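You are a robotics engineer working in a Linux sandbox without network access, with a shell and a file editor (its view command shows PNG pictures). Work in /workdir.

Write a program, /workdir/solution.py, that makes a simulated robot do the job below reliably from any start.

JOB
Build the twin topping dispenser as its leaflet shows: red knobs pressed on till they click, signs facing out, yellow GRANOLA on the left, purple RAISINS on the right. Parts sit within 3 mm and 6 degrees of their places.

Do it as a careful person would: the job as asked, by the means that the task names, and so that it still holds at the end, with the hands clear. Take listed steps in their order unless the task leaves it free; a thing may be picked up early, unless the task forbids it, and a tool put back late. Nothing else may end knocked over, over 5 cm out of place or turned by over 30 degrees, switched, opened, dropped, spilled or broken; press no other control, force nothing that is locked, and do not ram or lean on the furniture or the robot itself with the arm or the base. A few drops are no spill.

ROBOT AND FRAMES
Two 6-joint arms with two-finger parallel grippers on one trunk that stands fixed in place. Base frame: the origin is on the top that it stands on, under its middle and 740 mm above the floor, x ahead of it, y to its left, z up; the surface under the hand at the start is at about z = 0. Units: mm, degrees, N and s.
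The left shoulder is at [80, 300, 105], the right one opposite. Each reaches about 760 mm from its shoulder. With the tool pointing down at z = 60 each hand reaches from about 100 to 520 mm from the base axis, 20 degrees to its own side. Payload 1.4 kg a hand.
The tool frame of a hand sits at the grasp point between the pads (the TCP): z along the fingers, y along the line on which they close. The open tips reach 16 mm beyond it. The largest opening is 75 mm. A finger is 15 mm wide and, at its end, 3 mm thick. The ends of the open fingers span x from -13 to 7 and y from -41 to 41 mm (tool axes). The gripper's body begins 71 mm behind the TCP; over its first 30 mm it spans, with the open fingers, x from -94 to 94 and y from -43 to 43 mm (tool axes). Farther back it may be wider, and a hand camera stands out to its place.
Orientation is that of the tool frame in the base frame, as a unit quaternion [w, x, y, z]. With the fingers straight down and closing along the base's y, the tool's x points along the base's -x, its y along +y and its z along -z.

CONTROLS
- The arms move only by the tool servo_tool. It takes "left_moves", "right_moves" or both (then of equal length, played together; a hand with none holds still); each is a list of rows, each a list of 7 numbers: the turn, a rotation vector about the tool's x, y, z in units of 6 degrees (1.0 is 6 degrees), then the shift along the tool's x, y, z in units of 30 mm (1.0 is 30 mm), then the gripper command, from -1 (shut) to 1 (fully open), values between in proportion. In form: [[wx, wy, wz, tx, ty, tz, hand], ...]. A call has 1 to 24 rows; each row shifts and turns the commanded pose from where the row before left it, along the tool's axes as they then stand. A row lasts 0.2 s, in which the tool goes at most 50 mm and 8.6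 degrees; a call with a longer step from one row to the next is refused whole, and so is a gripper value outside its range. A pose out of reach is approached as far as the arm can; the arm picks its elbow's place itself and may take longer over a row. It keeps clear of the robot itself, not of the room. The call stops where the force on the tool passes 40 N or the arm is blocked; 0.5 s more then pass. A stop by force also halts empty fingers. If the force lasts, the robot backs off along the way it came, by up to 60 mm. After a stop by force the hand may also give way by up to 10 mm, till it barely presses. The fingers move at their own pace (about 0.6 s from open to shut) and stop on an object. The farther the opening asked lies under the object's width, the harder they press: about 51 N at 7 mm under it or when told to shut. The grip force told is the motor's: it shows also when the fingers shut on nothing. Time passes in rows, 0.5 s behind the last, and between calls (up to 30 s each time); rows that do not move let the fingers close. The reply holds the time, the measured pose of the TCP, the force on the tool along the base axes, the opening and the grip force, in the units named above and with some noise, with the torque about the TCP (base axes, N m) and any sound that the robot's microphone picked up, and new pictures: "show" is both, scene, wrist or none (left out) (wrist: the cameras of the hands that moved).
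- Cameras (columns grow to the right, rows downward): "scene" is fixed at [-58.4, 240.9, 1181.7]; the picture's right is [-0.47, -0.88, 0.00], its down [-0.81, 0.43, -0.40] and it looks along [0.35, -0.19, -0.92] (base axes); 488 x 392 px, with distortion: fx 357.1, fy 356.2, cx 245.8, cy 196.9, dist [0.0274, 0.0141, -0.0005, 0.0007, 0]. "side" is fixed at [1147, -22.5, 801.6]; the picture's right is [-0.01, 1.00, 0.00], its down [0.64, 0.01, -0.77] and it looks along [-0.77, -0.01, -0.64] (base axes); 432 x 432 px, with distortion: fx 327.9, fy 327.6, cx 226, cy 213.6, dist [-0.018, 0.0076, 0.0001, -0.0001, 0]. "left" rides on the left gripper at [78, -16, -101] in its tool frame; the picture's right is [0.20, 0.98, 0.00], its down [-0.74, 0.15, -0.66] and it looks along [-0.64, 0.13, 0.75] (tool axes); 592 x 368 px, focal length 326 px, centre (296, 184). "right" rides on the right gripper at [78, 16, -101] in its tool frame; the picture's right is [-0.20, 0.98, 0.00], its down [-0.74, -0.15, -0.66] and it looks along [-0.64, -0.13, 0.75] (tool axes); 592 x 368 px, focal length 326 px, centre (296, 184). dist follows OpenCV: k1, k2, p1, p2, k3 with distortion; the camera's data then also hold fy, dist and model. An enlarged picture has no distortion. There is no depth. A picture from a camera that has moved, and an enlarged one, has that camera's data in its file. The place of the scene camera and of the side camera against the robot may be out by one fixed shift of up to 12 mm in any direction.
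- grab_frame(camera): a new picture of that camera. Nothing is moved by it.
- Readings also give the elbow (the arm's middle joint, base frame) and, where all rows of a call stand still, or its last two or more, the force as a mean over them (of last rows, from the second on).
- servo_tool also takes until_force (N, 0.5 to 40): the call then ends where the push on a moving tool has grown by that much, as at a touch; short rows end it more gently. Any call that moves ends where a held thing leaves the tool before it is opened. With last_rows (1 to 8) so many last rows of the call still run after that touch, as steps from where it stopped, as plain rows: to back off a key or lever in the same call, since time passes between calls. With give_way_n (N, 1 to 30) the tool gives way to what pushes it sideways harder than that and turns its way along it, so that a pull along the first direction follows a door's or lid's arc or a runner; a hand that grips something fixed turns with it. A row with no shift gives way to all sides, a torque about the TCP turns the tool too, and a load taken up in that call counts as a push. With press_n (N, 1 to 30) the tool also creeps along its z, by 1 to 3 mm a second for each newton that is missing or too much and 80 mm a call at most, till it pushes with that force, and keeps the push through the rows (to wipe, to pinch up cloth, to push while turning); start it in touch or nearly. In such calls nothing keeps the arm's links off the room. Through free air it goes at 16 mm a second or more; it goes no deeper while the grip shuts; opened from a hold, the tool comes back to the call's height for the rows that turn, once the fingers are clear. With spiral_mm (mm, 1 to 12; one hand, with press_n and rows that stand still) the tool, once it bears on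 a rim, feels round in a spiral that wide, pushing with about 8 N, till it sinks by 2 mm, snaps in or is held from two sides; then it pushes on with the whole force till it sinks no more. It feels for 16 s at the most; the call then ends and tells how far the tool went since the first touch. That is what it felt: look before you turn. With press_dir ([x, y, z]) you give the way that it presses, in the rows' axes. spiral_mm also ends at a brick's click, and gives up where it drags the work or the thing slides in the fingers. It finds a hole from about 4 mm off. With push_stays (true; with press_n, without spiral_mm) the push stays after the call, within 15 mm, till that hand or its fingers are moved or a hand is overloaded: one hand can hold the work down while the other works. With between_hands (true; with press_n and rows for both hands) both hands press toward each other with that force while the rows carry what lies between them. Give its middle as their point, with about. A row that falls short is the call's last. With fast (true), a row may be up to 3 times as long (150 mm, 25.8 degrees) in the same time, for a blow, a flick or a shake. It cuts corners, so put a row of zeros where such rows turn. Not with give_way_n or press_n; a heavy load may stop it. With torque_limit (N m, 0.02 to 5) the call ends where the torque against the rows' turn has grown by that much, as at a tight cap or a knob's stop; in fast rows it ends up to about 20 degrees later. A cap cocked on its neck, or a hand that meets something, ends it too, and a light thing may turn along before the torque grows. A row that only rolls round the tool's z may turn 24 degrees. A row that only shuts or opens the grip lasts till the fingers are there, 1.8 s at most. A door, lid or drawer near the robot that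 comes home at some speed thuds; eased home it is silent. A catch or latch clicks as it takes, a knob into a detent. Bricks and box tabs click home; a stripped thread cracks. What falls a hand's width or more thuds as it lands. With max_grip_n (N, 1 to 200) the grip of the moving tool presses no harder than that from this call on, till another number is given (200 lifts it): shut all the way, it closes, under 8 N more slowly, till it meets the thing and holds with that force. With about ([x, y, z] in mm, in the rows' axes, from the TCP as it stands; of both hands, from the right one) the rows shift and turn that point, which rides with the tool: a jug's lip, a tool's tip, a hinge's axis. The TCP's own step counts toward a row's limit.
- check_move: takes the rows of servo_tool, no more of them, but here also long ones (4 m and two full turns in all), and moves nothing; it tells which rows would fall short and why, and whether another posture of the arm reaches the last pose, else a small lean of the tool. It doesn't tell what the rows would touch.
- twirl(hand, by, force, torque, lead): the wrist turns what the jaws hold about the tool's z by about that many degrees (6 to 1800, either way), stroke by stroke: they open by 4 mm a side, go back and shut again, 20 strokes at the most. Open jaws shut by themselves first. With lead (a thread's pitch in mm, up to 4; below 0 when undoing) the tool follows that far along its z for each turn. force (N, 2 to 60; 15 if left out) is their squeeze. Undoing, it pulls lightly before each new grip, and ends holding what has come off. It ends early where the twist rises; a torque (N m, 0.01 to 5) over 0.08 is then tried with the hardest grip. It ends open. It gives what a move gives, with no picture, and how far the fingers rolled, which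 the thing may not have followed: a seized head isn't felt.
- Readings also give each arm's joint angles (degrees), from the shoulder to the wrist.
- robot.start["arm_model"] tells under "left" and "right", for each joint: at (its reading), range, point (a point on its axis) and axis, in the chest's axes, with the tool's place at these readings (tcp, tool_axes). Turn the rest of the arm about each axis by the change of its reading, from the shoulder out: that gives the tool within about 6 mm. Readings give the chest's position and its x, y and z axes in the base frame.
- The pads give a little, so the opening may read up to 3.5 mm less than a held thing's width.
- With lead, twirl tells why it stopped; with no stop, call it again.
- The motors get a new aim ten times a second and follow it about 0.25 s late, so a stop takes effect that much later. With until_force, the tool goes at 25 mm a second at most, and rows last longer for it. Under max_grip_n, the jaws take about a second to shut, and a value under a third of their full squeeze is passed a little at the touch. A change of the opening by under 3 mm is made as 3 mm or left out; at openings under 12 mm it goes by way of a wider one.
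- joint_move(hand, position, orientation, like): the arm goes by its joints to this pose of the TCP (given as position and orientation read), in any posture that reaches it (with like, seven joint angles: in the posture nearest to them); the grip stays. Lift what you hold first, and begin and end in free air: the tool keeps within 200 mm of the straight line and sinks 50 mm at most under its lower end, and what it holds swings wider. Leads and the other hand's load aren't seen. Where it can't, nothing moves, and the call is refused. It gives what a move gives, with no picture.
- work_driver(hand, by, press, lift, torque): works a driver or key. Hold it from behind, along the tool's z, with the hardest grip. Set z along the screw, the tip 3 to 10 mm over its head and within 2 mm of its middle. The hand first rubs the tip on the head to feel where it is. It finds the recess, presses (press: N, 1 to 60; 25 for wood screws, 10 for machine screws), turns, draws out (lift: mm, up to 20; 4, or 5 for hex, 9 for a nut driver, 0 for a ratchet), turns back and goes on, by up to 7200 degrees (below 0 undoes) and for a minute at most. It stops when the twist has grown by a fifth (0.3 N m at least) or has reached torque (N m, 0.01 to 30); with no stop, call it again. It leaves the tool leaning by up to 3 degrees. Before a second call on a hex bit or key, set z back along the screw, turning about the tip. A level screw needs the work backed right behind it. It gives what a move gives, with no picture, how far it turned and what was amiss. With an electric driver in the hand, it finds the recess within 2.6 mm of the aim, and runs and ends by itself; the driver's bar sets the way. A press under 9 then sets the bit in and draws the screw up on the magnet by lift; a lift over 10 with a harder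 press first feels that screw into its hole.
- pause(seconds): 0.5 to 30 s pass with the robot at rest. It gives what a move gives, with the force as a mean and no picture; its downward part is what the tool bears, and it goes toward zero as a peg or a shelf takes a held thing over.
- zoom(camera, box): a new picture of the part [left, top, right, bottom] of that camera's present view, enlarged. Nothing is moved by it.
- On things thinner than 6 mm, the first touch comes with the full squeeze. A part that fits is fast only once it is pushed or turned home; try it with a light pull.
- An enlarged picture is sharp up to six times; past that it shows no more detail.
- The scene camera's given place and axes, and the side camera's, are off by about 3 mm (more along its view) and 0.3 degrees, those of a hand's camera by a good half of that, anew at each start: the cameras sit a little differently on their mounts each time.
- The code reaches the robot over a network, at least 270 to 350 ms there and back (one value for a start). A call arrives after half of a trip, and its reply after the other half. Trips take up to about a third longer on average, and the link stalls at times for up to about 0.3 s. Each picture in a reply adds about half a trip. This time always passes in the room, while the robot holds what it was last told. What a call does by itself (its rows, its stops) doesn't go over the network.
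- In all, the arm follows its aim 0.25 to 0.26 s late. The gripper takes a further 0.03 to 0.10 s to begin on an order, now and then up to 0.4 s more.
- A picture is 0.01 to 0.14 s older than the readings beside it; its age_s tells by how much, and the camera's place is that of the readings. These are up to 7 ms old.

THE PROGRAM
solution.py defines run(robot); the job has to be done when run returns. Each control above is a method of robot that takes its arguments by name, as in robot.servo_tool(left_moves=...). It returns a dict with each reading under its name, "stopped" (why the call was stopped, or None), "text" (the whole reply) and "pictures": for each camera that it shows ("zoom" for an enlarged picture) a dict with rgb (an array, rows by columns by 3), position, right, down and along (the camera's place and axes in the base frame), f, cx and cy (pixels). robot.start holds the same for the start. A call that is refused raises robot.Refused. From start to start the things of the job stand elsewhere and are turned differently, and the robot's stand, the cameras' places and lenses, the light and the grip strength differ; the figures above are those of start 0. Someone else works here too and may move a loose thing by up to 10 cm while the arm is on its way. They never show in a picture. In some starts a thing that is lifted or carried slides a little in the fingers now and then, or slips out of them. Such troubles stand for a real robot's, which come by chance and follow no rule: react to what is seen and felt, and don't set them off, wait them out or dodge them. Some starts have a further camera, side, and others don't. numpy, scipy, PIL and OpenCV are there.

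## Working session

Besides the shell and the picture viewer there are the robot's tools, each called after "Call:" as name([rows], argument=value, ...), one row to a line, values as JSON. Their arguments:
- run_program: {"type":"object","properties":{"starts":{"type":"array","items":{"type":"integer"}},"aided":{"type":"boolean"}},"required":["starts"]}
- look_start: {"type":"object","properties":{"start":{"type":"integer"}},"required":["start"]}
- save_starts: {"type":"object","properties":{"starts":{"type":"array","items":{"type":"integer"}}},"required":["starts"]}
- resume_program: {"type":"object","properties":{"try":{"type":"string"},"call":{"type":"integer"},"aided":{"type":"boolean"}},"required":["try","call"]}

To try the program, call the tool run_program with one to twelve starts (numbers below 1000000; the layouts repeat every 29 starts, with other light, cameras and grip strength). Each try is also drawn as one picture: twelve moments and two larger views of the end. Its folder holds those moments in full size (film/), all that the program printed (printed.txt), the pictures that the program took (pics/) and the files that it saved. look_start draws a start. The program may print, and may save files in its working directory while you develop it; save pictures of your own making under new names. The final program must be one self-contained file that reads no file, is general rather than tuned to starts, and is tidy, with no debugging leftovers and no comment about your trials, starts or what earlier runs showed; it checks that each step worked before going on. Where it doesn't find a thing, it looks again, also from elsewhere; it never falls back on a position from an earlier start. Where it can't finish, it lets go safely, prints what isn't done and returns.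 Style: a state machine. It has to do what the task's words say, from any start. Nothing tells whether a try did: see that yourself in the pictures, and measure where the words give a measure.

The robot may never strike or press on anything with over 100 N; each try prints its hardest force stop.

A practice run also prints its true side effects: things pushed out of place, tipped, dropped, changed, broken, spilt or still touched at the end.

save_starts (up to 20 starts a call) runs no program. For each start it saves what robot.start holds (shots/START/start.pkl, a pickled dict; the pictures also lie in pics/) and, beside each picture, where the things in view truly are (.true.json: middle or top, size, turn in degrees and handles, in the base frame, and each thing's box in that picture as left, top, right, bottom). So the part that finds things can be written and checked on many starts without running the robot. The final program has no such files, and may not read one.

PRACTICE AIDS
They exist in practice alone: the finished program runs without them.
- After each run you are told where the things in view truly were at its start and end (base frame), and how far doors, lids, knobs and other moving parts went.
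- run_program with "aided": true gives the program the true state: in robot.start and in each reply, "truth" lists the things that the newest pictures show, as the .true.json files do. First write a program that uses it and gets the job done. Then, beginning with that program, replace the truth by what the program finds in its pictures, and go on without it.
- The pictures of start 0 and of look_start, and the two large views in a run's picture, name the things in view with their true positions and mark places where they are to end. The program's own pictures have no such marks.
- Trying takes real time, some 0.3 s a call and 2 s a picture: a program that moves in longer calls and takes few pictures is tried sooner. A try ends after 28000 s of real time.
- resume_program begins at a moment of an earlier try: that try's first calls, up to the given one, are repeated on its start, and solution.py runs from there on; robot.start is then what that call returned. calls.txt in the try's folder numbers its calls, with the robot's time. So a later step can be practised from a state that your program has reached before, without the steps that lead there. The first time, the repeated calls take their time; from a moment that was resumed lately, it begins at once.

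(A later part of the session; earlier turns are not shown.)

```bash
cd /workdir; cat src/h_plan.py
```

```text
# ---------------------------------------------------------------- room, routes and holds

ROOMY = 45.0
CLUTTER_HEIGHT = 170.0
STAND_OFF = 28.0
LIFT = np.array(downward((20, 10, 5)), float)
VIA_POSTURES = np.array([(-10, 85, 60), (-15, 68, 55), (-25, 55, 45), (10, 55, 55), (-45, 92, 75)], float)


def ball_gaps(balls, others):
    """For each ball, the gap to the nearest of the other balls."""
    a, b = balls[..., :3], others[..., :3]
    square = (a ** 2).sum(-1)[..., None] - 2 * a @ np.swapaxes(b, -1, -2) + (b ** 2).sum(-1)[..., None, :]
    return (np.sqrt(np.maximum(square, 0)) - others[..., None, :, 3]).min(-1) - balls[..., 3]


def thing_gaps(balls, things):
    """For each ball, the gap to the nearest of the things, up to ROOMY."""
    rows = balls.reshape(-1, 4)
    gap, size = np.full(len(rows), ROOMY), (rows[:, :3] ** 2).sum(1)
    for thing in things:
        middle = thing.middle
        near = np.flatnonzero(size - 2 * rows[:, :3] @ middle + middle @ middle < (thing.shape.radius + ROOMY + rows[:, 3]) ** 2)
        if len(near):
            distance = thing.shape.distance(apply(inv(thing.pose), rows[near, :3]))
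            gap[near] = np.minimum(gap[near], distance - rows[near, 3])
    return gap.reshape(balls.shape[:-1])


def skin_balls(shape):
    return np.c_[shape.skin, np.zeros(len(shape.skin))]


def backward(tools, out=Z):
    """The direction in which an open hand comes away from a hold."""
    return unit(out - tools[..., :3, 2])


def lifted(q, via, share):
    """Postures with the shoulder, elbow and wrist bent by a share toward those of a via."""
    return q + share * np.isin(range(6), (1, 2, 3)) * (np.r_[0, via, 0, 0] - q)


def spare(width, letting_go=False):
    """The opening with which a hand comes to or leaves a thing of this width."""
    return np.clip(width + (9 if letting_go else 18), NARROWEST, WIDEST)


class Chart:
    """Where the scene camera has seen bare table, and where something unknown of up to CLUTTER_HEIGHT."""

    LOW, CELL, SIZE = np.array([-400.0, -1200.0]), 4.0, (400, 600)
    UNSEEN, BARE, TAKEN = range(3)

    def __init__(self, camera):
        self.camera, self.cells = camera, np.full(self.SIZE, self.UNSEEN, np.uint8)
        self.measure()

    def measure(self):
        self.distances = [self.CELL * cv2.distanceTransform(np.uint8(free), cv2.DIST_L2, 3).clip(0, 999)
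                          for free in (self.cells != self.TAKEN, self.cells == self.BARE)]

    def update(self, view, things):
        """What the robot hides in this view stays as it was."""
        own = np.zeros(view.sight.shape, np.uint8)
        for thing in things:
            outline = view.project(apply(thing.pose, thing.shape.hull))[0]
            cv2.fillConvexPoly(own, cv2.convexHull(outline.round().astype(np.int32)), 1)
        own, robot = cv2.dilate(own, np.ones((13, 13))), cv2.dilate(np.uint8(view.sight < 9999), np.ones((21, 21)))
        known = robot | own
        levels = cv2.GaussianBlur(view.levels(), (0, 0), 1.0)
        slope = np.hypot(cv2.Sobel(levels, -1, 1, 0), cv2.Sobel(levels, -1, 0, 1)).max(2) / 8
        marks, _ = ndimage.label((slope > max(2.2, 7 * view.grain())) & (known == 0))
        busy = cv2.dilate(np.uint8((np.bincount(marks.ravel()) > 25)[marks] & (marks > 0)), np.ones((7, 7)))
        areas, _ = ndimage.label((busy | known) == 0)
        rim = cv2.dilate(own, np.ones((5, 5))) > own
        touching = np.bincount(areas[rim], minlength=areas.max() + 1) > 20
        blobs, _ = ndimage.label(~(touching[areas] & (areas > 0)) & (known == 0))
        hugging = np.bincount(blobs[rim], minlength=blobs.max() + 1)
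        free = (np.bincount(blobs.ravel()) < 300 + 14 * hugging)[blobs] | (blobs == 0)
        seen = np.uint8(np.where(robot, self.UNSEEN, np.where(free, self.BARE, self.TAKEN)))
        grid = np.dstack([np.moveaxis(np.indices(self.SIZE), 0, -1) * self.CELL + self.LOW, np.zeros(self.SIZE)])
        cells = cv2.remap(seen, np.float32(view.project(grid)[0]), None, cv2.INTER_NEAREST, borderValue=self.TAKEN)
        self.cells = np.where(cells == self.UNSEEN, self.cells, cells)
        self.measure()

    def gaps(self, balls, wary=False):
        """For each ball, how far it is at least from unknown things and, if wary, from table that was never seen."""
        eye = self.camera.pose[:3, 3]
        scale = eye[2] / np.maximum(eye[2] - balls[..., 2], 100)
        shadow = eye[:2] + (balls[..., :2] - eye[:2]) * scale[..., None]
        i, j = np.moveaxis(np.clip((shadow - self.LOW) / self.CELL + 0.5, 0, np.subtract(self.SIZE, 1)).astype(int), -1, 0)
        aside = self.distances[wary][i, j] / scale
        if not wary:
            aside = np.maximum(aside, 130 - np.hypot(balls[..., 0] - 60, np.abs(balls[..., 1]) - 300))
        return np.maximum(aside, balls[..., 2] - CLUTTER_HEIGHT) - balls[..., 3]


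class Bench:
    """What stands on the table, and how much room that leaves to the arms."""

    def __init__(self, rig):
        self.rig, self.kinds, self.things = rig, make_kinds(), []
        self.random = np.random.default_rng(0)
        self.taboo, self.chart, self.lost, self.busy = [], Chart(rig.cameras["scene"]), [], np.zeros((0, 3))

    def all(self, name):
        return [t for t in self.things if t.kind.name == name]

    @property
    def stand(self):
        return self.all("stand")[0]

    def body_gaps(self, arm, balls):
        """For each posture, the gap between the arm and the rest of the robot, leaving out the other arm."""
        hand, links = balls[..., :-LINK_COUNT:2, :], balls[..., -LINK_COUNT:, :]
        return np.min([ball_gaps(hand, KEEP_OUT).min(-1), ball_gaps(hand, links[..., :len(LINK_BALLS[1]), :]).min(-1) + 3,
                       ball_gaps(links, MAST).min(-1) + 10], axis=0)

    def room(self, arm, q):
        """For each posture, the least gap around the arm and its load as things now stand."""
        balls = arm.balls(q, arm.opening if arm.load is None else arm.gap)
        other = self.rig.arms[OTHER[arm.name]]
        if arm.load is not None:
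            balls = np.concatenate([carry(arm.frames(q)[..., 6, :, :] @ arm.load.local, skin_balls(arm.load.shape)), balls], -2)
        gaps = np.minimum(thing_gaps(balls, [t for t in self.things if t is not arm.load]), balls[..., 2] - balls[..., 3])
        gaps = np.minimum(gaps, np.maximum(self.chart.gaps(balls) + 15, 12))
        neighbour = ball_gaps(balls[..., ::2, :], other.balls(other.q, other.gap)[::2]).min(-1) - 15
        return np.min([gaps.min(-1), self.body_gaps(arm, balls), neighbour], axis=0)

    def shortfall(self, arm, corners, ends, margin):
        """By how much a way misses the margin, which may shrink toward the ends to the room that is there."""
        q = np.vstack([corners[0], paced(arm, corners, 20)])
        if leeway(q).min() < min(leeway(q[[0, -1]]).min(), 2) - 0.5:
            return np.inf
        way = np.cumsum(np.r_[0, np.linalg.norm(np.diff(arm.reading_at(q)[:, :3, 3], axis=0), axis=1)])
        need = np.minimum(np.minimum(ends[0] + margin / 200 * way, ends[1] + margin / 200 * (way[-1] - way)) - 2, margin)
        return (need - self.room(arm, q)).max()

    def escape(self, arm, start, swing):
        """Grow a tree of small steps out of a tight spot till the way up, and outward by swing degrees, is free."""
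        nodes, parents, needs, tried = [start], [0], [min(self.room(arm, start[None])[0] - 1.5, 14)], np.zeros(1)
        for _ in range(40):
            q = np.array(nodes)
            above = lifted(q, VIA_POSTURES[2], 1)
            above[:, 0] = np.clip(above[:, 0] + swing * SIDE[arm.name], -140, 140)
            worth = np.linalg.norm(q - above, axis=1) - 2 * np.array(needs) + 6 * tried + self.random.normal(0, 2, len(q))
            chosen = np.argsort(worth)[:8]
            k = chosen[0]
            if self.shortfall(arm, [q[k], above[k]], (needs[k] + 2, ROOMY), 14) <= 0:
                corners = [above[k]]
                while k:
                    corners.append(q[k])
                    k = parents[k]
                return corners[::-1]
            tried[chosen] += 1
            source = np.repeat(chosen, 10)
            step = self.random.normal(0, (1.6, 1.6, 2, 3.5, 3.5, 5), (len(source), 6)) + 2 * unit(above - q)[source]
            rooms = self.room(arm, q[source] + np.multiply.outer((0.5, 1), step))
            good = np.flatnonzero((rooms.min(0) > np.array(needs)[source]) & (leeway(q[source] + step) > 1.5))
            nodes += list(q[source[good]] + step[good])
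            parents += list(source[good])
            needs += [min(max(needs[source[i]], rooms[1, i] - 5), 14) for i in good]
            tried = np.pad(tried, (0, len(good)))
        return []

    def arch(self, arm, start, goal, margin):
        """The corners of the shortest way over the via postures that keeps the margin, or None."""
        ends = self.room(arm, np.array([start, goal]))
        routes = [[start, goal]]
        for via, a, b in itertools.product(VIA_POSTURES, (0, 0.3, 0.6, 1), (0, 0.3, 0.6, 1)):
            routes += [[start, *(lifted(q, via, share) for q, share in ((start, a), (goal, b)) if share), goal]] * bool(a + b)
        routes.sort(key=lambda corners: np.linalg.norm(np.diff(corners, axis=0), axis=1).sum())
        return next((corners[1:] for corners in routes if self.shortfall(arm, corners, ends, margin) <= 0), None)

    def route(self, arm, goal):
        """Corners in joint space that lead the arm to the goal with room to spare."""
        corners = self.arch(arm, arm.goal, goal, 26)
        for swing in (0, 40):
            if not corners:
                up, down = ([q, *self.escape(arm, q, swing)] for q in (arm.goal, goal))
                middle = self.arch(arm, up[-1], down[-1], 11)
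                corners = middle and up[1:] + middle + down[-2::-1]
        if not corners:
            raise Setback(f"the {arm.name} arm finds no free way")
        return corners

    def viewpoints(self, arm, point, near, far):
        """Postures from which the arm's camera has the point in its picture beyond the fingers, and its places."""
        q = self.random.uniform((-120, -60, 30, -20, -75, -110), (120, 75, 160, 88, 75, 110), (12000, 6))
        cameras = arm.frames(q)[:, 6] @ arm.camera.local
        eyes = cameras[:, :3, 3].copy()
        along, distance = unit(point - eyes), np.linalg.norm(point - eyes, axis=1)
        right = unit(cross(cameras[:, :3, 1], along))
        cameras[:, :3, :3] = np.stack([right, cross(along, right), along], -1)
        aims = np.array([turn(X, -15) @ turn(Y, a) for a in (-22, -11, 0, 11, 22)])
        q = arm.solve(cameras @ aims[np.arange(len(q)) % len(aims)] @ inv(arm.camera.local))
        good = (leeway(q) > 6) & (distance > near) & (distance < far) & (along[:, 2] < -0.05) & (eyes[:, 2] > 70)
        return q[good], eyes[good]

    def exposure(self, eye, points, balls, but):
        """How many of the points neither the things nor the balls hide from an eye."""
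        points = points[~shadowed(eye, points, balls)]
        for thing in self.things:
            if thing is not but and len(points) and shadowed(eye, points, np.r_[thing.middle, thing.shape.radius][None]).any():
                points = points[~thing.shape.hides(*(apply(inv(thing.pose), p) for p in (eye, points)))]
        return len(points)

    def vantage(self, arm, points, near, far, liking, postures=None):
        """The cost of the best posture from which the arm's camera sees the points, and that posture. Liking rates
        the lines of sight; the other arm is to be left room for its postures."""
        other, point = self.rig.arms[OTHER[arm.name]], points.mean(0)
        busy = other.balls(np.array([other.goal] if postures is None else postures), other.gap)
        q, eyes = self.viewpoints(arm, point, near, far)
        frame, eye = point + 40 * np.vstack([np.eye(3), -np.eye(3)]), arm.camera.pose[:3, 3]
        covered = any(f.shape.hides(apply(inv(f.pose), eye), apply(inv(f.pose), frame)).any() for f in arm.fingers)
        if postures is not None and self.rig.sees(arm.name, frame) > 0.9 and not covered:
            q, eyes = np.vstack([q, arm.goal]), np.vstack([eyes, eye])
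        way = np.linalg.norm(q - arm.goal, axis=1)
        cost = np.linalg.norm(eyes - point, axis=1) / far - liking(unit(eyes - point)) + np.minimum(way / 40, 0.6) + way / 400 \
            + np.maximum(150 - SIDE[arm.name] * eyes[:, 1], 0) / 200 * (postures is not None)
        index = np.argsort(cost)[:500]
        index = index[ball_gaps(arm.balls(q[index], arm.gap)[:, ::3], busy.reshape(-1, 4)[::3]).min(1, initial=999) > 75][:200]
        index = index[self.room(arm, q[index]) > 30][:60]
        blockers = np.vstack([busy[-1], FURNITURE])
        costs = [cost[k] - 4 * self.exposure(eyes[k], points, blockers, other.load) / len(points) for k in index]
        return (min(costs), q[index[np.argmin(costs)]]) if costs else (np.inf, arm.goal)

    def base_of(self, kind, station):
        return next((base for base in self.all(kind.base) if base.station == station is not None), None)

    def seat(self, kind, station):
        """Where a part belongs, following the part that it sits on."""
        place, base = self.stand.pose @ shift(STATIONS[station], 0, 0), self.base_of(kind, station)
        if base is None:
            return place @ kind.seat
        own = base.kind.twin(base.pose, place @ base.kind.seat) @ inv(base.kind.seat)
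        step = (apply(own, kind.seat[:3, 3]) - apply(place, kind.seat[:3, 3])) * ((0.5, 0.5, 1) if kind.name == "cover" else 1)
        yaw = 0 if base.kind.name == "wheel" else yaw_of(inv(place) @ own)
        at = apply(place, kind.seat[:3, 3]) + step
        seat = place @ turn(Z, yaw) @ kind.seat
        return moved(seat, at - seat[:3, 3])

    @contextlib.contextmanager
    def supposing(self, thing, station):
        """For a while, take a part to be in its seat."""
        local, thing.pose = thing.local, self.seat(thing.kind, station)
        try:
            yield
        finally:
            thing.local = local

    def free_spots(self, thing, count=7):
        """Spots on the table, far apart, with room for the thing and a hand."""
        grid = np.array([(x, y, 25, 0) for x in range(100, 561, 20) for y in range(-640, 641, 20)], float)
        others = [t for t in self.things if t is not thing]
        size = 0.8 * thing.shape.radius + norm(thing.shape.middle[:2])
        gap = np.min([thing_gaps(grid + (0, 0, 0, size), others), ball_gaps(grid, FURNITURE) - size - 25,
                      self.chart.gaps(grid, wary=True) - size - 10], axis=0)
        spots = []
        worth = np.where(gap > min(12, gap.max() - 1), gap, -999)
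        worth -= np.maximum(200 - np.linalg.norm(grid[:, None, :2] - self.busy[:, :2], axis=2).min(1, initial=999), 0)
        while len(spots) < count and worth.max() > -500:
            middle = 1 if len(spots) < 4 else 0.1
            spots.append(grid[np.argmax(worth - middle * 0.25 * np.abs(grid[:, 1]) - 0.1 * np.abs(grid[:, 0] - 300)), :2])
            worth[np.linalg.norm(grid[:, :2] - spots[-1], axis=1) < 90] = -999
        return spots


class Site:
    """A place where a thing may be taken or left. For each arm and hold it tells the cost, and the twin pose of the
    thing and the way that suit best."""

    def __init__(self, bench, thing, holds, pose=None, station=None, ways=None):
        kind = thing.kind
        self.bench, self.thing, self.station = bench, thing, station
        self.others = [t for t in bench.things if t is not thing]
        self.pose = pose if station is None else bench.seat(kind, station)
        self.own_ways = ways is None and station is not None
        self.ways = ways = kind.ways if self.own_ways else LIFT if ways is None else ways
        if station is not None:
            ways = ways @ bench.stand.pose[:3, :3].T
        self.out = unit(ways[0, -3] - ways[0, -2])
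        self.lenience = 3.0 * (np.arange(len(holds)) == 0) * thing.carried
        poses, widths, costs = (np.array(c) for c in zip(*holds))
        twin, way, hold = np.indices((len(kind.symmetry), len(ways), len(holds))).reshape(3, -1)
        tools = self.pose @ kind.symmetry[twin] @ poses[hold]
        extra = 0.5 * costs[hold] + np.array([self.way_cost(w) for w in ways])[way]
        total = np.array([self.rate(arm, tools, widths[hold], ways[way], hold, extra) for arm in bench.rig.arms.values()])
        total = total.reshape(2, -1, len(holds))
        self.cost, best = total.min(1), total.argmin(1)
        self.twin, self.way = kind.symmetry[best // len(ways)], best % len(ways)

    def way_cost(self, way):
        """A high release costs a little; the load has to pass the loose things and start in free air."""
        if not self.own_ways:
            return 0.0
        balls = carry(np.array([moved(self.pose, o) for o in np.linspace(way[0], way[1], 5)]), skin_balls(self.thing.shape))
        loose = [t for t in self.others if t.parent is None and t is not self.bench.stand]
        gap = min(thing_gaps(balls, loose).min(), thing_gaps(balls[0], self.others).min() + 4,
                  ball_gaps(balls, FURNITURE).min())
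        return 0.08 * way[-1, 2] + 0.3 * max(norm(way[-1, :2]) - 2, 0) + (max(15 - gap, 0) / 8) ** 2 if gap > 4 else np.inf

    def rate(self, arm, tools, widths, ways, holds, extra):
        bench, held = self.bench, moved(tools, ways[:, -1])
        index = np.flatnonzero((tools[:, 2, 2] < 0.3) & np.isfinite(extra))
        index = index[leeway(arm.solve(held[index])) > 2]
        away, offsets = backward(tools[index], self.out), ways[index]
        stops = [moved(held[index], d * away) for d in (0, 12, STAND_OFF)] \
            + [moved(tools[index], offset) for offset in (offsets[:, 0], offsets[:, :2].mean(1), offsets[:, 1], offsets[:, -1])]
        q = arm.solve(np.stack(stops, 1))
        least = leeway(q).min(1)
        sight = apply(inv(arm.mount), (self.pose[:3, 3] - tools[index, :3, 3])[:, None] @ tools[index, :3, :3])[:, 0]
        cost = extra[index] + (np.maximum(16 - least, 0) / 9) ** 2 + (q[:, 0, 5] / 130) ** 2 + (q[:, 0, 4] / 110) ** 2 \
            + 2 * ramp(np.abs(sight[:, 1]) / sight[:, 2].clip(1), 0.4, 0.8) ** 2
        if self.own_ways and self.thing.kind.name == "knob":
            led = q[:, 0] + arm.bend(q[:, 0], self.pose[:3, 3]) @ bench.stand.pose[:3, :3] @ (26 * THRUST)
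            cost += (np.maximum(np.maximum(led - HIGH, LOW - led).max(1), 0) / 7) ** 2
        for failed in (posture for who, posture in bench.taboo if who is arm):
            cost += 6 * np.exp(-((q - failed) ** 2).sum(-1).min(1) / 15 ** 2)
        opening = np.where(np.arange(len(stops)) < 3, spare(widths[index], self.station is not None)[:, None],
                           np.where(widths[index] > 0, widths[index], NARROWEST)[:, None])
        keep = least > 2
        for part in (slice(0, 1), slice(1, None)):
            if part.start:
                keep &= best_few(np.where(keep, cost, np.inf), holds[index], 6)
            index, q, cost, opening = index[keep], q[keep], cost[keep], opening[keep]
            balls = arm.balls(q[:, part], opening[:, part])
            slack = np.minimum(balls[..., 3], 12) / 2
            gap = (thing_gaps(balls, self.others) - slack).min((1, 2), initial=99)
            gap = np.minimum(gap, bench.body_gaps(arm, balls).min(1) - 3)
            floor = (balls[..., 2] - balls[..., 3] - slack).min((1, 2), initial=99)
            own = balls[:, :3 - part.start, :-LINK_COUNT]
            local = apply(inv(self.pose), own[..., :3] - ways[index, -1, None, None])
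            fits = (self.thing.shape.distance(local) - own[..., 3]).min((1, 2), initial=99) > 0.7
            cost += 0.7 * (np.maximum(8 - gap, 0) / 5) ** 2 + 4 * ramp(-bench.chart.gaps(balls).min((1, 2), initial=99), -8, 30)
            lenience = self.lenience[holds[index]]
            keep = (gap + lenience > 0.5) & (floor + lenience > -0.5) & (fits | (lenience > 0))
        total = np.full(len(tools), np.inf)
        total[index[keep]] = cost[keep]
        return total


def best_few(cost, groups, count):
    """Which costs are among the lowest few of their group."""
    order = np.lexsort((cost, groups))
    rank = np.arange(len(order)) - np.searchsorted(groups[order], groups[order])
    return (rank < count)[np.argsort(order)]


class Move:
    """One arm takes a thing with one hold at one site and leaves it at another."""

    def __init__(self, cost, source, target, side, number, holds):
        self.cost, self.thing, self.target = cost, target.thing, target
        self.arm = list(target.bench.rig.arms.values())[side]
        self.hold, self.width = holds[number][:2]
        self.twin = target.twin[side, number]
        self.way = target.ways[target.way[side, number]]
        if target.own_ways:
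            self.twin = self.thing.kind.lean @ self.twin
        if source is not None:
            self.hold, self.twin = source.twin[side, number] @ self.hold, self.twin @ inv(source.twin[side, number])


RELAY_COST = 4.0


def plan_push(bench, thing, short):
    """The move in which a hand pushes a pan home by its tab."""
    holds, start = pushes((0, thing.shape.lower[1], 14), 8), -short - 6
    way = np.array([(0, start, 20), (0, start, 0), (0, start / 2, 0), (0, 0, 0)])
    site = Site(bench, thing, holds, station=thing.station, ways=way[None])
    return Move(site.cost.min(), None, site, *np.unravel_index(site.cost.argmin(), site.cost.shape), holds)


def attitudes_down():
    return np.array([around @ turn(Y, 180 - lean) @ roll for lean in range(5, 78, 12)
                     for around in turns(Z, 18) for roll in turns(Z, 12)])


def plan_drop(bench, arm):
    """A tool pose in which the load, however it hangs, is as upright as may be and just above a free spot."""
    load, attitudes = arm.load, attitudes_down()
    hang = attitudes @ load.local
    bottom = carry(hang, skin_balls(load.shape))[..., 2].min(1)
    hand = carry(attitudes, arm.hand_balls(arm.gap + 12))
    lowest = np.minimum((hand[..., 2] - hand[..., 3]).min(1) - 2, bottom)
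    middles = hang[:, :2, :3] @ load.shape.middle + hang[:, :2, 3]
    tools = np.concatenate([moved(attitudes, np.c_[spot - middles, 2 - lowest]) for spot in bench.free_spots(load)])
    cost = np.resize(0.3 * (bottom - lowest) - 10 * hang[:, 2, 2], len(tools))
    q = arm.solve(np.stack([tools, moved(tools, STAND_OFF * Z)], 1))
    order = np.argsort(cost)
    order = order[leeway(q[order]).min(1) > 5][:300]
    order = order[bench.room(arm, q[order, 1]) > 12]
    if not len(order):
        raise Setback(f"there is no place for the {load.kind.name}")
    return tools[order[0]]


def plan_brace(bench, arm, station, busy):
    """Tool poses, fingertips and forces with which an arm can hold the stand down clear of the busy balls, the best first."""
    spots = np.array([(x, y, 85) for x in (-116, 0, 116) for y in (-22, 10, 42)] + [(x, -68, 9) for x in (-120, 0, 120)], float)
    worth = (1 - 0.55 * ramp(np.abs(spots[:, 0] - 1.5 * STATIONS[station]), 0, 230)) * (1 - 0.3 * ramp(spots[:, 1], 0, 50))
    attitudes = attitudes_down()
    fingers = carry(attitudes, arm.hand_balls(0.0)[:2 * len(FINGER_BALLS)])
    lowest = fingers[np.arange(len(fingers)), np.argmin(fingers[..., 2] - fingers[..., 3], axis=1)]
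    spot, attitude = np.indices((len(spots), len(attitudes))).reshape(2, -1)
    tips = apply(bench.stand.pose, spots)[spot]
    tools = moved(attitudes[attitude], tips - lowest[attitude, :3] + lowest[attitude, 3:] * Z)
    q = arm.solve(np.stack([moved(tools, 9 * Z), moved(tools, STAND_OFF * Z)], 1))
    index = np.flatnonzero(leeway(q).min(1) > 4)
    bend = -arm.bend(q[index, 0], tips[index])[..., 2]
    force = np.minimum(22 / np.abs(bend).max(1), 25)
    led = q[index, 0] + 1.4 * force[:, None] * bend
    cost = (np.maximum(10 - leeway(led), 0) / 6) ** 2 + (q[index, 0, 5] / 130) ** 2 - worth[spot[index]] * force / 4
    order = np.argsort(cost)
    order = order[(cost[order] < -0.5) & (leeway(led[order]) > 1)]
    for part in np.array_split(order, len(order) // 40 + 1):
        for postures in (led, q[index, 0], q[index, 1]):
            part = part[ball_gaps(arm.balls(postures[part], 0.0)[:, ::2], busy[::2]).min(1, initial=99) > 28]
        part = part[np.all(bench.room(arm, q[index[part]]) > (6.5, 10), axis=1)]
        if len(part):
            yield tools[index[part[0]]], tips[index[part[0]]], force[part[0]]


def plan_move(bench, thing, station, carrier=None, width=None, patience=6.0):
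    """The first move that brings the thing to its seat, by way of the table if it has to be taken anew.
    With no station, the move that puts it on a free spot."""
    holds = thing.kind.holds if carrier is None else [(inv(thing.local), width, 0.0)]
    source = Site(bench, thing, holds, thing.pose) if carrier is None else None
    taking = source.cost if source else np.array([[0 if arm is carrier else np.inf] for arm in bench.rig.arms.values()])

    def best_move(target, rest):
        total = taking + target.cost[:, :len(taking.T)] + rest
        return Move(total.min(), source, target, *np.unravel_index(total.argmin(), total.shape), holds)

    def spots():
        return [Site(bench, thing, holds, flat(x, y, yaw) @ rest) for x, y in bench.free_spots(thing)
                for rest in (thing.kind.rests if thing.tumbled else thing.kind.perches) for period in [thing.kind.period(rest)]
                for yaw in np.arange(0, period - 1, 45 if period > 180 else 30)]

    if station is None:
        return min((best_move(site, 0) for site in spots()), key=lambda move: move.cost)
    seat = Site(bench, thing, holds, station=station)
    direct = best_move(seat, 0)
    penalty = RELAY_COST * (1 + thing.relays + (thing.kind.name in SIGNS))
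    if direct.cost < patience + penalty - RELAY_COST or np.isinf(taking).all():
        return direct
    if carrier is not None:
        holds = holds + thing.kind.holds
        seat = Site(bench, thing, holds, station=station)
    relays = spots()
    costs = np.array([site.cost.ravel() for site in relays])
    rest = (costs + seat.cost.ravel()).min(1) + penalty
    hops = np.array([(costs + row).min(1) for row in costs]) + penalty
    for _ in range(2):
        rest = np.minimum(rest, (hops + rest).min(1))
    return min([direct] + [best_move(site, value) for site, value in zip(relays, rest)], key=lambda move: move.cost)


def plan_rescue(bench):
    """A move for a sign or cover that the hoppers, once in their seats, would shut off from both hands; or None."""
    def cost(thing):
        return Site(bench, thing, thing.kind.holds, thing.pose).cost.min()

    hoppers, bench.busy = bench.all("hopper"), bench.stand.middle[None]
    for thing in [t for name in (*SIGNS, "cover") for t in bench.all(name) if t.parent is None and not t.relays]:
        with bench.supposing(hoppers[0], 0), bench.supposing(hoppers[-1], 1):
            later = cost(thing)
        if later > 2 * RELAY_COST:
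            move = plan_move(bench, thing, None)
            if move.cost < later - RELAY_COST:
                return move
    bench.busy = np.zeros((0, 3))
    return None


def plan_clearing(bench, plan, cost, thing, station):
    """A move that takes away the loose part which makes a plan cost so much, or None."""
    bench.busy = np.array([thing.middle, apply(bench.seat(thing.kind, station), thing.shape.middle)])
    options = []
    loose = [t for t in bench.things if t.parent is None or t.kind.name == "cover" and thing.parent is not None]
    for blocker in [t for t in loose if t is not thing and t.kind.holds and t.relays < 3]:
        if np.linalg.norm(bench.busy - blocker.middle, axis=1).min() < 150 + blocker.shape.radius:
            things, bench.things = bench.things, [t for t in bench.things if t is not blocker]
            eased, bench.things = plan().cost, things
            if eased + 2 * RELAY_COST < cost:
                move = plan_move(bench, blocker, None)
                options.append((eased + move.cost + 2 * RELAY_COST, move))
    total, move = min(options, key=lambda pair: pair[0], default=(np.inf, None))
    return move if total < cost else None
```

```bash
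cd /workdir; cat src/a_base.py src/c_models.py; cat tools/mk.sh tools/fn.sh tools/sm.sh; ls tools src
```

```text
"""Builds the twin topping dispenser with a two-armed robot. Units: mm, degrees, N."""
import contextlib
import itertools
import re

import cv2
import numpy as np
from scipy import ndimage
from scipy.spatial import ConvexHull

cv2.setNumThreads(1)

# ---------------------------------------------------------------- poses

X, Y, Z = np.eye(3)
SIDE = {"left": 1, "right": -1}
OTHER = {"left": "right", "right": "left"}


def unit(v):
    v = np.asarray(v, float)
    return v / np.maximum(np.linalg.norm(v, axis=-1, keepdims=True), 1e-12)


def norm(v):
    return float(np.linalg.norm(v))


def cross(a, b):
    return a[..., [1, 2, 0]] * b[..., [2, 0, 1]] - a[..., [2, 0, 1]] * b[..., [1, 2, 0]]


def wrap(deg, period=360.0):
    return (deg + period / 2) % period - period / 2


def shift(x, y=None, z=None):
    T = np.eye(4)
    T[:3, 3] = x if y is None else (x, y, z)
    return T


def turn(axis, deg=None):
    """A turn by deg about axis, or by a rotation vector in degrees."""
    w = np.asarray(axis, float) if deg is None else unit(axis) * deg
    T = np.eye(4)
    T[:3, :3] = cv2.Rodrigues(np.radians(w))[0]
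    return T


def hinged(point, axis, deg):
    return shift(point) @ turn(axis, deg) @ shift(np.negative(point))


def inv(T):
    U = np.eye(4)
    U[:3, :3] = T[:3, :3].T
    U[:3, 3] = -U[:3, :3] @ T[:3, 3]
    return U


def apply(T, points):
    return np.asarray(points, float) @ T[:3, :3].T + T[:3, 3]


def rotvec(T):
    return np.degrees(cv2.Rodrigues(np.ascontiguousarray(T[:3, :3]))[0].ravel())


def twist(T):
    """The six numbers of a pose: rotation vector, then shift."""
    return np.concatenate([rotvec(T), T[:3, 3]])


def untwist(d):
    T = turn(d[:3])
    T[:3, 3] = d[3:]
    return T


def mirror(x=1, y=1):
    return np.diag([x, y, 1.0, 1.0])


def turns(axis, count):
    return np.array([turn(axis, 360 * k / count) for k in range(count)])


def moved(T, step):
    """Poses shifted by a step along the base axes."""
    T = np.array(T)
    T[..., :3, 3] += step
    return T


def flat(x, y, yaw, z=0.0):
    return shift(x, y, z) @ turn(Z, yaw)


def yaw_of(T):
    return float(np.degrees(np.arctan2(T[1, 0], T[0, 0])))


def apart(A, B):
    """Distance and angle between two poses."""
    return norm(A[:3, 3] - B[:3, 3]), norm(rotvec(inv(A) @ B))


def blend(A, B, s):
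    T = A @ turn(rotvec(inv(A) @ B) * s)
    T[:3, 3] = A[:3, 3] + s * (B[:3, 3] - A[:3, 3])
    return T


def axes_pose(point, x, y, z):
    U, _, Vt = np.linalg.svd(np.column_stack([x, y, z]))
    T = shift(point)
    T[:3, :3] = U @ Vt
    return T


def quaternion_pose(point, q):
    w, v = q[0], np.array(q[1:])
    return shift(point) @ turn(v, 2 * np.degrees(np.arctan2(norm(v), w)))


# ---------------------------------------------------------------- the things of the job
# In its own frame each stands as in the finished dispenser, with the front toward -y.

STATIONS = (-66.0, 66.0)
ALONG_Y = turn(X, 90)
BOTH_SIDES = (mirror(1), mirror(-1))


def corner_plates(shape, foot, tip, bevel, **how):
    """Eight bevelled plates that take the corners of a housing between them."""
    outline = [(30, foot), (32.5, foot), (32.5, tip), (32.2, tip), (30, bevel)]
    at = how.pop("at", np.eye(4))
    for quarter, side in itertools.product(turns(Z, 4), BOTH_SIDES):
        shape.piece(prism(outline, 1, (18.8, 32.5)), at @ quarter @ side, **how)


def stand_shape():
    s = Shape("dark")
    s.box((-130, 130), (-78, 78), (0, 9))
    s.box((-130, 130), (52, 60), (9, 77))
    s.box((-130, 130), (-36, 60), (77, 85))
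    for x in STATIONS:
        at = shift(x, 0, 0)
        s.lathe([(24, 85), (23.15, 85), (23.15, 77)], at)
        s.box((-36, 36), (36, 50), (9, 17.3), at=at)
        for side in BOTH_SIDES:
            s.piece(prism([(41.7, 50), (46.7, 50), (46.7, -62), (45.7, -62), (41.7, -50.5)], 2, (9, 15)), at @ side)
        corner_plates(s, 85, 108, 104.8, at=at)
    return s.finish()


def pan_shape():
    s, stretch = Shape("green"), (33.1, 47.6)
    s.box((-37.5, 37.5), (-52, 52), (0.1, 2.3), edges=False)
    s.ring([(4.9, 1), (6.4, 1), (6.9, 2.1), (6.9, 14.8), (6.3, 15.7), (5.4, 15.7), (4.9, 14.8)], 8, stretch)
    s.lathe([(0, 0), (5, 0), (6, 0.27), (6.73, 1), (7, 2), (7, 14.8), (6.84, 15.4), (6.4, 15.84), (5.8, 16), (5.2, 15.84),
             (4.76, 15.4), (4.6, 14.8), (4.6, 2.7), (0, 2.4)], None, 16, stretch)
    s.box((-13.6, 13.6), (-70.3, -54.4), (6, 21.5))
    return s.finish()


def chute_shape():
    s = Shape("dark")
    s.lathe([(18.5, 0), (21.7, 0), (21.7, 27.6), (28.5, 27.6), (28.5, 38), (25.2, 38), (18.5, 27.5), (18.5, 0)])
    s.ring([(19.3, 0), (21.6, 0), (21.6, 27.6), (19.3, 27.6)])
    s.ring([(19.3, 27.6), (28.4, 27.6), (28.4, 38), (26.2, 38)])
    return s.finish()


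def housing_shape():
    s = Shape("white")
    for half in turns(Z, 2):
        s.box((26, 29), (-29, 29), (0, 40), at=half)
        s.box((-5.5, 5.5), (26, 29), (0, 27.2), at=half)
        for side in BOTH_SIDES:
            s.piece(prism([(26, 0), (26, 40), (7.3, 40), (5.5, 36.8), (5.5, 0)], 1, (26, 29)), half @ side)
    return s.finish()


def wheel_shape():
    s = Shape("orange")
    s.lathe([(0, -31.5), (3.8, -31.5), (5, -30), (5, -24.6), (8.9, -24.6), (8.9, 24.6), (5, 24.6), (5, 51),
             (3.8, 52.5), (0, 52.5)], ALONG_Y)
    s.rod(8.9, (-24.6, 24.6), ALONG_Y)
    s.rod(5, (-30, 51), ALONG_Y, tinted=False)
    for sixth in turns(Y, 6):
        s.box((8.5, 22.9), (-22, 22), (-1, 1), at=sixth)
    return s.finish()


def knob_shape():
    s = Shape("red")
    s.lathe([(0, 0), (11.7, 0), (11.7, 16), (20.4, 16), (20.4, 27.3), (19, 29), (0, 29)])
    s.rod(11.7, (0, 16))
    s.rod(20.2, (16, 27.3))
    s.rod(18.8, (27.3, 29))
    return s.finish()


def hopper_shape():
    s = Shape("clear")
    funnel = np.array([(a - d, b * (a - d), z) for a, z in ((29, 27.7), (48, 49.5)) for d in (0, 2.5) for b in (-1, 1)])
    for quarter in turns(Z, 4):
        s.box((45.5, 48), (-48, 45.5), (49.5, 106), at=quarter, clear=True)
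        s.piece(funnel, quarter, clear=True)
        s.box((26.5, 29), (-29, 26.5), (7.8, 27.7), at=quarter, clear=True, tinted=False)
        s.box((29, 32.5), (-32.5, 29), (11.7, 16.2), at=quarter, tinted=False)
    corner_plates(s, 12, 0, 3, tinted=False)
    s.box((-30, 30), (-55.8, -48), (64.4, 67.4), tinted=False)
    for side in BOTH_SIDES:
        s.box((26.7, 30), (-54, -48), (67.4, 92.3), at=side, tinted=False)
        s.box((21.6, 30), (-55.8, -54), (67.4, 92.3), at=side, tinted=False)
    return s.finish()


def sign_shape(tint):
    s = Shape(tint)
    s.box((-25, 25), (-2, 2), (0, 36))
    return s.finish()


def cover_shape():
    s = Shape("dark")
    s.box((-48, 48), (-48, 48), (7, 10.2))
    s.box((-42.7, 42.7), (-42.7, 42.7), (0, 7))
    s.lathe([(12.7, 10.2), (11.7, 10.2), (11.7, 29), (10.4, 31), (0, 31)])
    s.rod(11.7, (10.2, 29))
    return s.finish()


def rack_shape():
    s = Shape("dark")
    s.box((-34.5, 34.5), (-42, 42), (0, 3.6))
    for y, side in itertools.product((-26, 26), (1, -1)):
        rail = [(2.5, 3.6), (6.7, 3.6), (6.7, 13.2), (3.8, 13.2), (2.5, 11.3)]
        s.piece(prism(rail, 0, (-28.8, 28.8)), shift(0, y, 0) @ mirror(1, side))
    return s.finish()


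def leaflet_shape():
    s = Shape("white")
    s.box((-210, 210), (0, 2), (0, 297), at=turn(X, -30))
    s.piece(prism([(8, 0), (210, 0), (130, 205)], 0, (-140, 140)), edges=False, tinted=False)
    return s.finish()


def finger_shape():
    """A finger, somewhat enlarged, as it hides things from the hand's camera."""
    s = Shape()
    tip = [(x, y, 17.5) for x in (-12, 9) for y in (-1.5, 6)]
    s.piece(np.array(tip + [(x, y, -60) for x in (-88, 12) for y in (-2, 32)], float))
    s.box((-100, 12), (-40, 32), (-72, -57))
    return s.finish()
#!/bin/bash
# dev build: tools/mk.sh "conf dict" [experiment.py]
cd /workdir; echo "${1:-{\}}" > tools/conf.txt; cat src/[a-y]_*.py tools/dev.py tools/harness.py $2 > solution.py; python -m py_compile solution.py
L () 
{ 
    grep -v "END" runs/$1/log.txt | awk -v a=$2 -v b=$3 '$1>=a && $1<=b' | grep -v "${4:-  mv }" | cut -c1-${5:-150} | sed 's/  */ /g'
}
#!/bin/bash
# sm.sh run : summary (prints, sounds, stops, crashes) of each log
for d in /workdir/runs/$1*; do echo "--- $(basename $d) $(tail -1 <(grep -v ' END \|RSS' $d/log.txt) | cut -c1-60)"; grep "PRINT\|PHANTOM\|FORGET\|HEARD\|STOP\|CRASH\|TIMEUP\|Error" $d/log.txt | grep -v "PRINT [a-z]* \[" | sed 's/PRINT //;s/HEARD heard://;s/  */ /g;s/\.[0-9] c[0-9]*//' | cut -c1-110 | head -${2:-40} | tr '\n' '|'; echo; done
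src:
a_base.py
b_shape.py
c_models.py
d_vision.py
e_arm.py
f_rig.py
g_kinds.py
h_plan.py
i_sight.py
j_job.py

tools:
all29.sh
armdata.pkl
build.sh
c1.py
conf.txt
dev.py
dims.json
fake.py
fn.sh
harness.py
ld.py
lib.py
lk.py
mk.sh
mont.py
pv.py
sm.sh
sub.py
t1.py
t2.py
t3.py
t4.py
t5.py
t6.py
t7.py
t8.py
t9.py
tl.sh
truth.pkl
w1.py
w2.py
w3.py
w4.py
x1.py
x2.py
x3.py
x4.py
```

```bash
cd /workdir; cat src/z*.py 2>/dev/null | head -250; cat tools/harness.py 2>/dev/null | head -250
```

```text
# ---- development harness: logging, overlays, state pickles, resume
import io,os,sys,traceback
_LOG=open('log.txt','w',buffering=1);_T=[0.,0]
def log(*a): _LOG.write('%6.1f c%d '%tuple(_T)+' '.join(x if isinstance(x,str) else np.array2string(np.asarray(x,float),precision=1,suppress_small=True,floatmode='fixed') for x in a)+'\n')
_print=print
def print(*a): log('PRINT',' '.join(map(str,a)))
_call=Rig.call
class TimeUp(BaseException): pass
_reply=[None];_truth=[]
_lim=[1800.,time.time(),None]
def _call2(s,control,**k):
    if _lim[2] is None: _lim[2]=_T[0] if _T[0] else s.robot.start['t']
    if _T[0]-_lim[2]>_lim[0] or time.time()-_lim[1]>1.6*_lim[0]+200: raise TimeUp()
    r=_call(s,control,**k);_T[0]=r.get('t',_T[0]);_T[1]+=1;_reply[0]=r
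    if r.get('truth'): _truth.append(r['truth']);del _truth[:-60]
    if r.get('stopped'): log('STOP',r['stopped'])
    if control=='servo_tool' and 'out of reach' in r['text'] or control=='check_move' and 'fall short: row' in r['text']: log('TEXT',' | '.join(l for l in r['text'].split('\n') if 'reach' in l or 'short' in l)[:400])
    for w in('heard','slid','slip'):
        for l in r['text'].split('\n'):
            if w in l and not l.startswith('stopped'): log('HEARD',l[:200]);break
    if control=='servo_tool':
        for h,a in s.arms.items():
            if h+'_moves' in k: _last[h]=len(k[h+'_moves'])
    return r
_last={};Rig.call=_call2
def _lag(a):
    g=a.reading_at(a.goal);return np.r_[rotvec(g@inv(a.reading)),g[:3,3]-a.reading[:3,3]]
_moves=[];_play=Rig.play
def _play2(s,paths,**k):
    q0={a:a.q for a in paths};r=_play(s,paths,**k)
    for a,p in paths.items(): _moves.append((a.name,len(p),q0[a],a.goal,a.q,inverse(inv(a.shoulder)@a.aim),a.heading,a.trim,_lag(a),a.stray(),a.load is not None,_job[0].state.__name__ if _job[0] else ''))
    for a,p in paths.items(): log('   mv',a.name[0],'n%d'%len(p),'lag',_lag(a),'F',a.force,'gap %.1f'%a.gap)
    return r
Rig.play=_play2
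_study=Sight.study;_n=[0];_job=[None]
def _study2(s,views,suspect=None):
    _n[0]+=1;names={id(c):n for n,c in s.rig.cameras.items()}
    data=[(names[id(v.camera)],cv2.imencode('.jpg',v.rgb,[1,97,cv2.IMWRITE_JPEG_SAMPLING_FACTOR,cv2.IMWRITE_JPEG_SAMPLING_FACTOR_444])[1],v.f,v.centre+.5) for v in views]
    _job[0].looked=(data,suspect);save_job(_job[0],'look%03d.pkl'%_n[0]);_job[0].looked=None
    t0=time.process_time();L=suspect.local if suspect else None
    fit,ch=_study(s,views,suspect)
    if ch is not None: log("  CHANGE",twist(ch))
    log('  look%d'%_n[0],'+'.join(names[id(v.camera)][:2] for v in views),'%.1fs'%(time.process_time()-t0),*(['d',twist(inv(L)@suspect.local),'*%d/%.2f'%(fit.seen[suspect],fit.support[suspect])] if suspect else []),' '.join('%s %d/%.2f'%(t.kind.name[:3],fit.seen[t],fit.support[t]) for t in fit.things if fit.seen[t]>25 and t is not suspect and (fit.support[t]<.36 or t.kind.name=='stand')))
    return fit,ch
Sight.study=_study2
_pan=Rig.panorama
def _pan2(s,*a):
    v=_pan(s,*a)
    if not os.path.exists('pano.pkl') and _T[1]<30: pickle.dump(dict(pic=png(dict(rgb=v.rgb,f=v.f,cx=v.centre[0]+.5,cy=v.centre[1]+.5)),start=dict(s.robot.start),q={h:a.q for h,a in s.arms.items()}),open('pano.pkl','wb'))
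    return v
Rig.panorama=_pan2
_note=Job.note
def _note2(s,e):
    if not isinstance(e,Setback): log('CRASH',traceback.format_exc()[-900:]);_conf['crashes']=_conf.get('crashes',0)+1
    if _conf.get('crashes',0)>2: raise TimeUp()
    _note(s,e)
Job.note=_note2
_miss=Job.miss
def _miss2(s,o):
    m=_miss(s,o);t=s.move.thing;P=t.kind.twin(s.place(o),t.pose);R=s.bench.stand.pose[:3,:3]
    log('  miss',o,'%.2f'%m,np.r_[rotvec(t.pose@inv(P))@R,(t.pose-P)[:3,3]@R]);return m
Job.miss=_miss2
def true_of(thing,back=4,within=40):
    for ts in _truth[::-1][:back]:
        c=[t for t in ts if TRUE_KIND.get(t['name'])==thing.kind.name and norm(t['centre']-thing.middle)<within]
        if c: return min(c,key=lambda t:norm(t['centre']-thing.middle))
def true_seat(job,thing):
    t,S=true_of(thing),true_of(job.bench.stand,20)
    if not t or not S: return 'TRUE ?'
    T=flat(*S['centre'][:2],S['yaw']);N=T@shift(STATIONS[job.station if thing.station is None else thing.station],0,0)@thing.kind.seat
    return 'TRUE %s yaw %.0f tilt %.0f'%(((t['centre']-apply(N,thing.shape.middle))@T[:3,:3]).round(1),wrap(t['yaw']-S['yaw'],90),t['tilt'])
_judge=Job.judge
def _judge2(s,thing):
    S=s.bench.seat(thing.kind,thing.station);log('PRINT',thing.kind.name,'%d:'%thing.station,twist(inv(S)@thing.kind.twin(thing.pose,S)),true_seat(s,thing) if _truth else '')
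    return _judge(s,thing)
Job.judge=_judge2
_accept=Sight.accept
def _accept2(s,fit):
    new=[t for t in fit.things if not t.proven and fit.seen[t]>10]
    if new: log('  proof',' '.join('%s%s %d/%.2f'%(t.kind.name[:3],'' if not _truth or t.kind.name in('rack','leaflet') or true_of(t,60,15) else '?',fit.seen[t],fit.support[t]) for t in new))
    return _accept(s,fit)
Sight.accept=_accept2
_add=Sight.add
def _add2(s,kind,pose):
    _add(s,kind,pose);t=s.bench.things[-1];log('  ADD',kind.name,t.middle,'%.2f'%_worth.get(pose.tobytes(),0),'' if not _truth or kind.name in('rack','leaflet','knob') or true_of(t,60,25) else 'PHANTOM?')
Sight.add=_add2
_rate=Sight.rate;_worth={}
def _rate2(s,*a):
    w,p=_rate(s,*a);_worth[p.tobytes()]=w
    if len(a)>4: log('  RATE',a[1].name,'%.2f'%w)
    return w,p
Sight.rate=_rate2
_forget=Sight.forget
def _forget2(s,t): log('  FORGET',t.kind.name,t.middle);_forget(s,t)
Sight.forget=_forget2
_letter=Sight.lettering
def _letter2(s,view,sign):
    r=_letter(s,view,sign);cv2.imwrite('sign%d.png'%_T[1],view.rgb[...,::-1]);t=true_of(sign)
    log('  LETTER',str(r),'yaw %.0f true %s'%(yaw_of(sign.pose),t and t['yaw']));return r
Sight.lettering=_letter2
def save_job(job,path):
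    class P(pickle.Pickler):
        def persistent_id(s,o):
            if o is job.rig.robot: return 'robot'
            if isinstance(o,Site): return 'N' if path.startswith('look') else None
            if isinstance(o,Kind): return 'K'+o.name
            if isinstance(o,Shape): return 'S'+next((n for n,k in job.bench.kinds.items() if k.shape is o),'')
            if isinstance(o,type) and o.__name__ in globals() and globals()[o.__name__] is o: return 'C'+o.__name__
            if o is job.bench.chart.distances: return 'N'
            if o is job.bench.chart.cells:
                if _chart[0] is not o: _chart[:]=o,os.path.abspath('chart%d.npz'%_T[1]);np.savez_compressed(_chart[1],cells=o)
                return 'H'+_chart[1]
    job.sight.views,vs=[],job.sight.views;job.sight.overview,ov=None,job.sight.overview
    old=job.state;job.state=old.__name__ if old else None;tr=job.__dict__.pop('trouble',None)
    with open(path,'wb') as f: P(f).dump(job.__dict__ and (job,_T[1]))
    job.state=old;job.trouble=tr;job.sight.views=vs;job.sight.overview=ov
_chart=[None,None];_KF=[]
def load_job(robot,path):
    if not _KF: _KF.extend((make_kinds(),finger_shape()))
    K,F=_KF;ch=[]
    class U(pickle.Unpickler):
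        def persistent_load(s,i):
            if i=='robot': return robot
            if i=='N': return None
            if i[0]=='H': ch.append(i[1:]);return None
            return K[i[1:]] if i[0]=='K' else globals()[i[1:]] if i[0]=='C' else K[i[1:]].shape if i[1:] else F
    job,n=U(open(path,'rb')).load();job.state=getattr(job,job.state) if job.state else None;_T[1]=n
    for k,v in dict(hold=None,mishaps=0,fumbles=0,blind_spots=[],reviews=0,snaps=np.inf).items(): job.__dict__.setdefault(k,v)
    job.rig.__dict__.setdefault('snaps',0);job.sight.views=[];job.sight.overview=None;job.sight.__dict__.setdefault('phantoms',[])
    for t in job.bench.things+job.bench.lost: t.__dict__.setdefault('proven',True);t.__dict__.setdefault('tumbled',False);t.__dict__.setdefault('stuck',False);t.__dict__.setdefault('unread',t.kind.name in SIGNS)
    if not isinstance(job.bench.chart,Chart): job.bench.chart=Chart(job.rig.cameras['scene'])
    if ch:
        z=np.load(ch[0]);c=job.bench.chart
        if 'cells' in z: c.cells=z['cells'];_chart[:]=c.cells,ch[0]
        else:
            v=View(dict(rgb=np.zeros((8,8,3),np.uint8),f=float(z['f']),cx=z['c'][0]+.5,cy=z['c'][1]+.5),job.rig.cameras['scene'])
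            grid=np.dstack([np.moveaxis(np.indices(c.SIZE),0,-1)*c.CELL+c.LOW,np.zeros(c.SIZE)]);c.cells=cv2.remap(np.uint8(np.where(z['d']>0,1,2)),np.float32(v.project(grid)[0]),None,cv2.INTER_NEAREST,borderValue=2)
            for a in job.rig.arms.values(): a.trim=np.zeros(6)
        c.measure()
    return job
def _reduce(self,protocol): return _new,(type(self),),self.__dict__
def _new(c): return c.__new__(c)
def report(job):
    b=job.bench
    if not b.all('stand'): return
    for t in b.things:
        if t.station is not None:
            N=b.stand.pose@shift(STATIONS[t.station],0,0)@t.kind.seat;P=t.kind.twin(t.pose,N)
            log('END',t.kind.name,str(t.station),(P[:3,3]-N[:3,3])@b.stand.pose[:3,:3],'%.1f'%apart(P,N)[1])
def drive(job,until=lambda:False):
    while job.state and not until():
        m=job.move;name=job.state.__name__
        log('==',name,*([m.thing.kind.name,m.arm.name,'st %s'%job.station,'relay' if m.target.station is None else '','cost %.1f w %.0f'%(m.cost,m.width),m.way[0],m.way[-1]] if m and name not in('choose','survey','finish','search','read_signs','review','confirm') else []),'cpu %.0f'%time.process_time())
        if name in('choose','line_up','carry','release','brace','press','insert'): save_job(job,'job%d.pkl'%_T[1])
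        if name=='choose' and job.open_seats() and job.open_seats()[0][0]==_conf.get('stop'): break
        job.step()
        if time.time()-_lim[1]>1.6*_lim[0]+200: raise TimeUp()
def truth(*names):
    for t in _reply[0].get('truth') or []:
        if any(n in t['name'] for n in names): log('TRUTH',t['name'],t['centre'],'yaw %s tilt %s'%(t['yaw'],t['tilt']),*[k+str(v) for k,v in t.items() if k not in('name','centre','yaw','tilt','size','box','foot_top_z')])
def snap(job,name,cam,points=None):
    cv2.imwrite(name+'.png',job.rig.view(cam,points).rgb[...,::-1])
_conf={}
def run(robot):
    _conf.update(eval(open('/workdir/tools/conf.txt').read()));conf=_conf
    resume=conf.get('resume') if robot.start['t']>0 else None
    if isinstance(resume,list): resume=min(resume,key=lambda p:abs(p[0]-robot.start['t']))[1]
    globals()['STEPS']=tuple(s for s in STEPS if s[0] not in conf.get('skip',()))
    if robot.start.get('truth'): _truth.append(robot.start['truth'])
    job=load_job(robot,resume) if resume else Job(robot)
    _job[0]=job;_lim[:]=conf.get('tmax',1800),time.time(),robot.start['t'];_T[0]=robot.start['t'];_reply[0]=robot.start
    try:
        if 'experiment' in globals(): experiment(job)
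        else: drive(job)
    except TimeUp:
        log('TIMEUP');_print('TIMEUP')
    except Exception:
        log('CRASH',traceback.format_exc());_print(traceback.format_exc()[-600:])
    pickle.dump(_moves,open('moves.pkl','wb'));save_job(job,'job_end.pkl');report(job)
    log('RSS %d MB'%(__import__('resource').getrusage(0).ru_maxrss/1024))
    _print('placed',sum(t.station is not None for t in job.bench.things),'cpu %.0f'%time.process_time(),'calls',_T[1])
```

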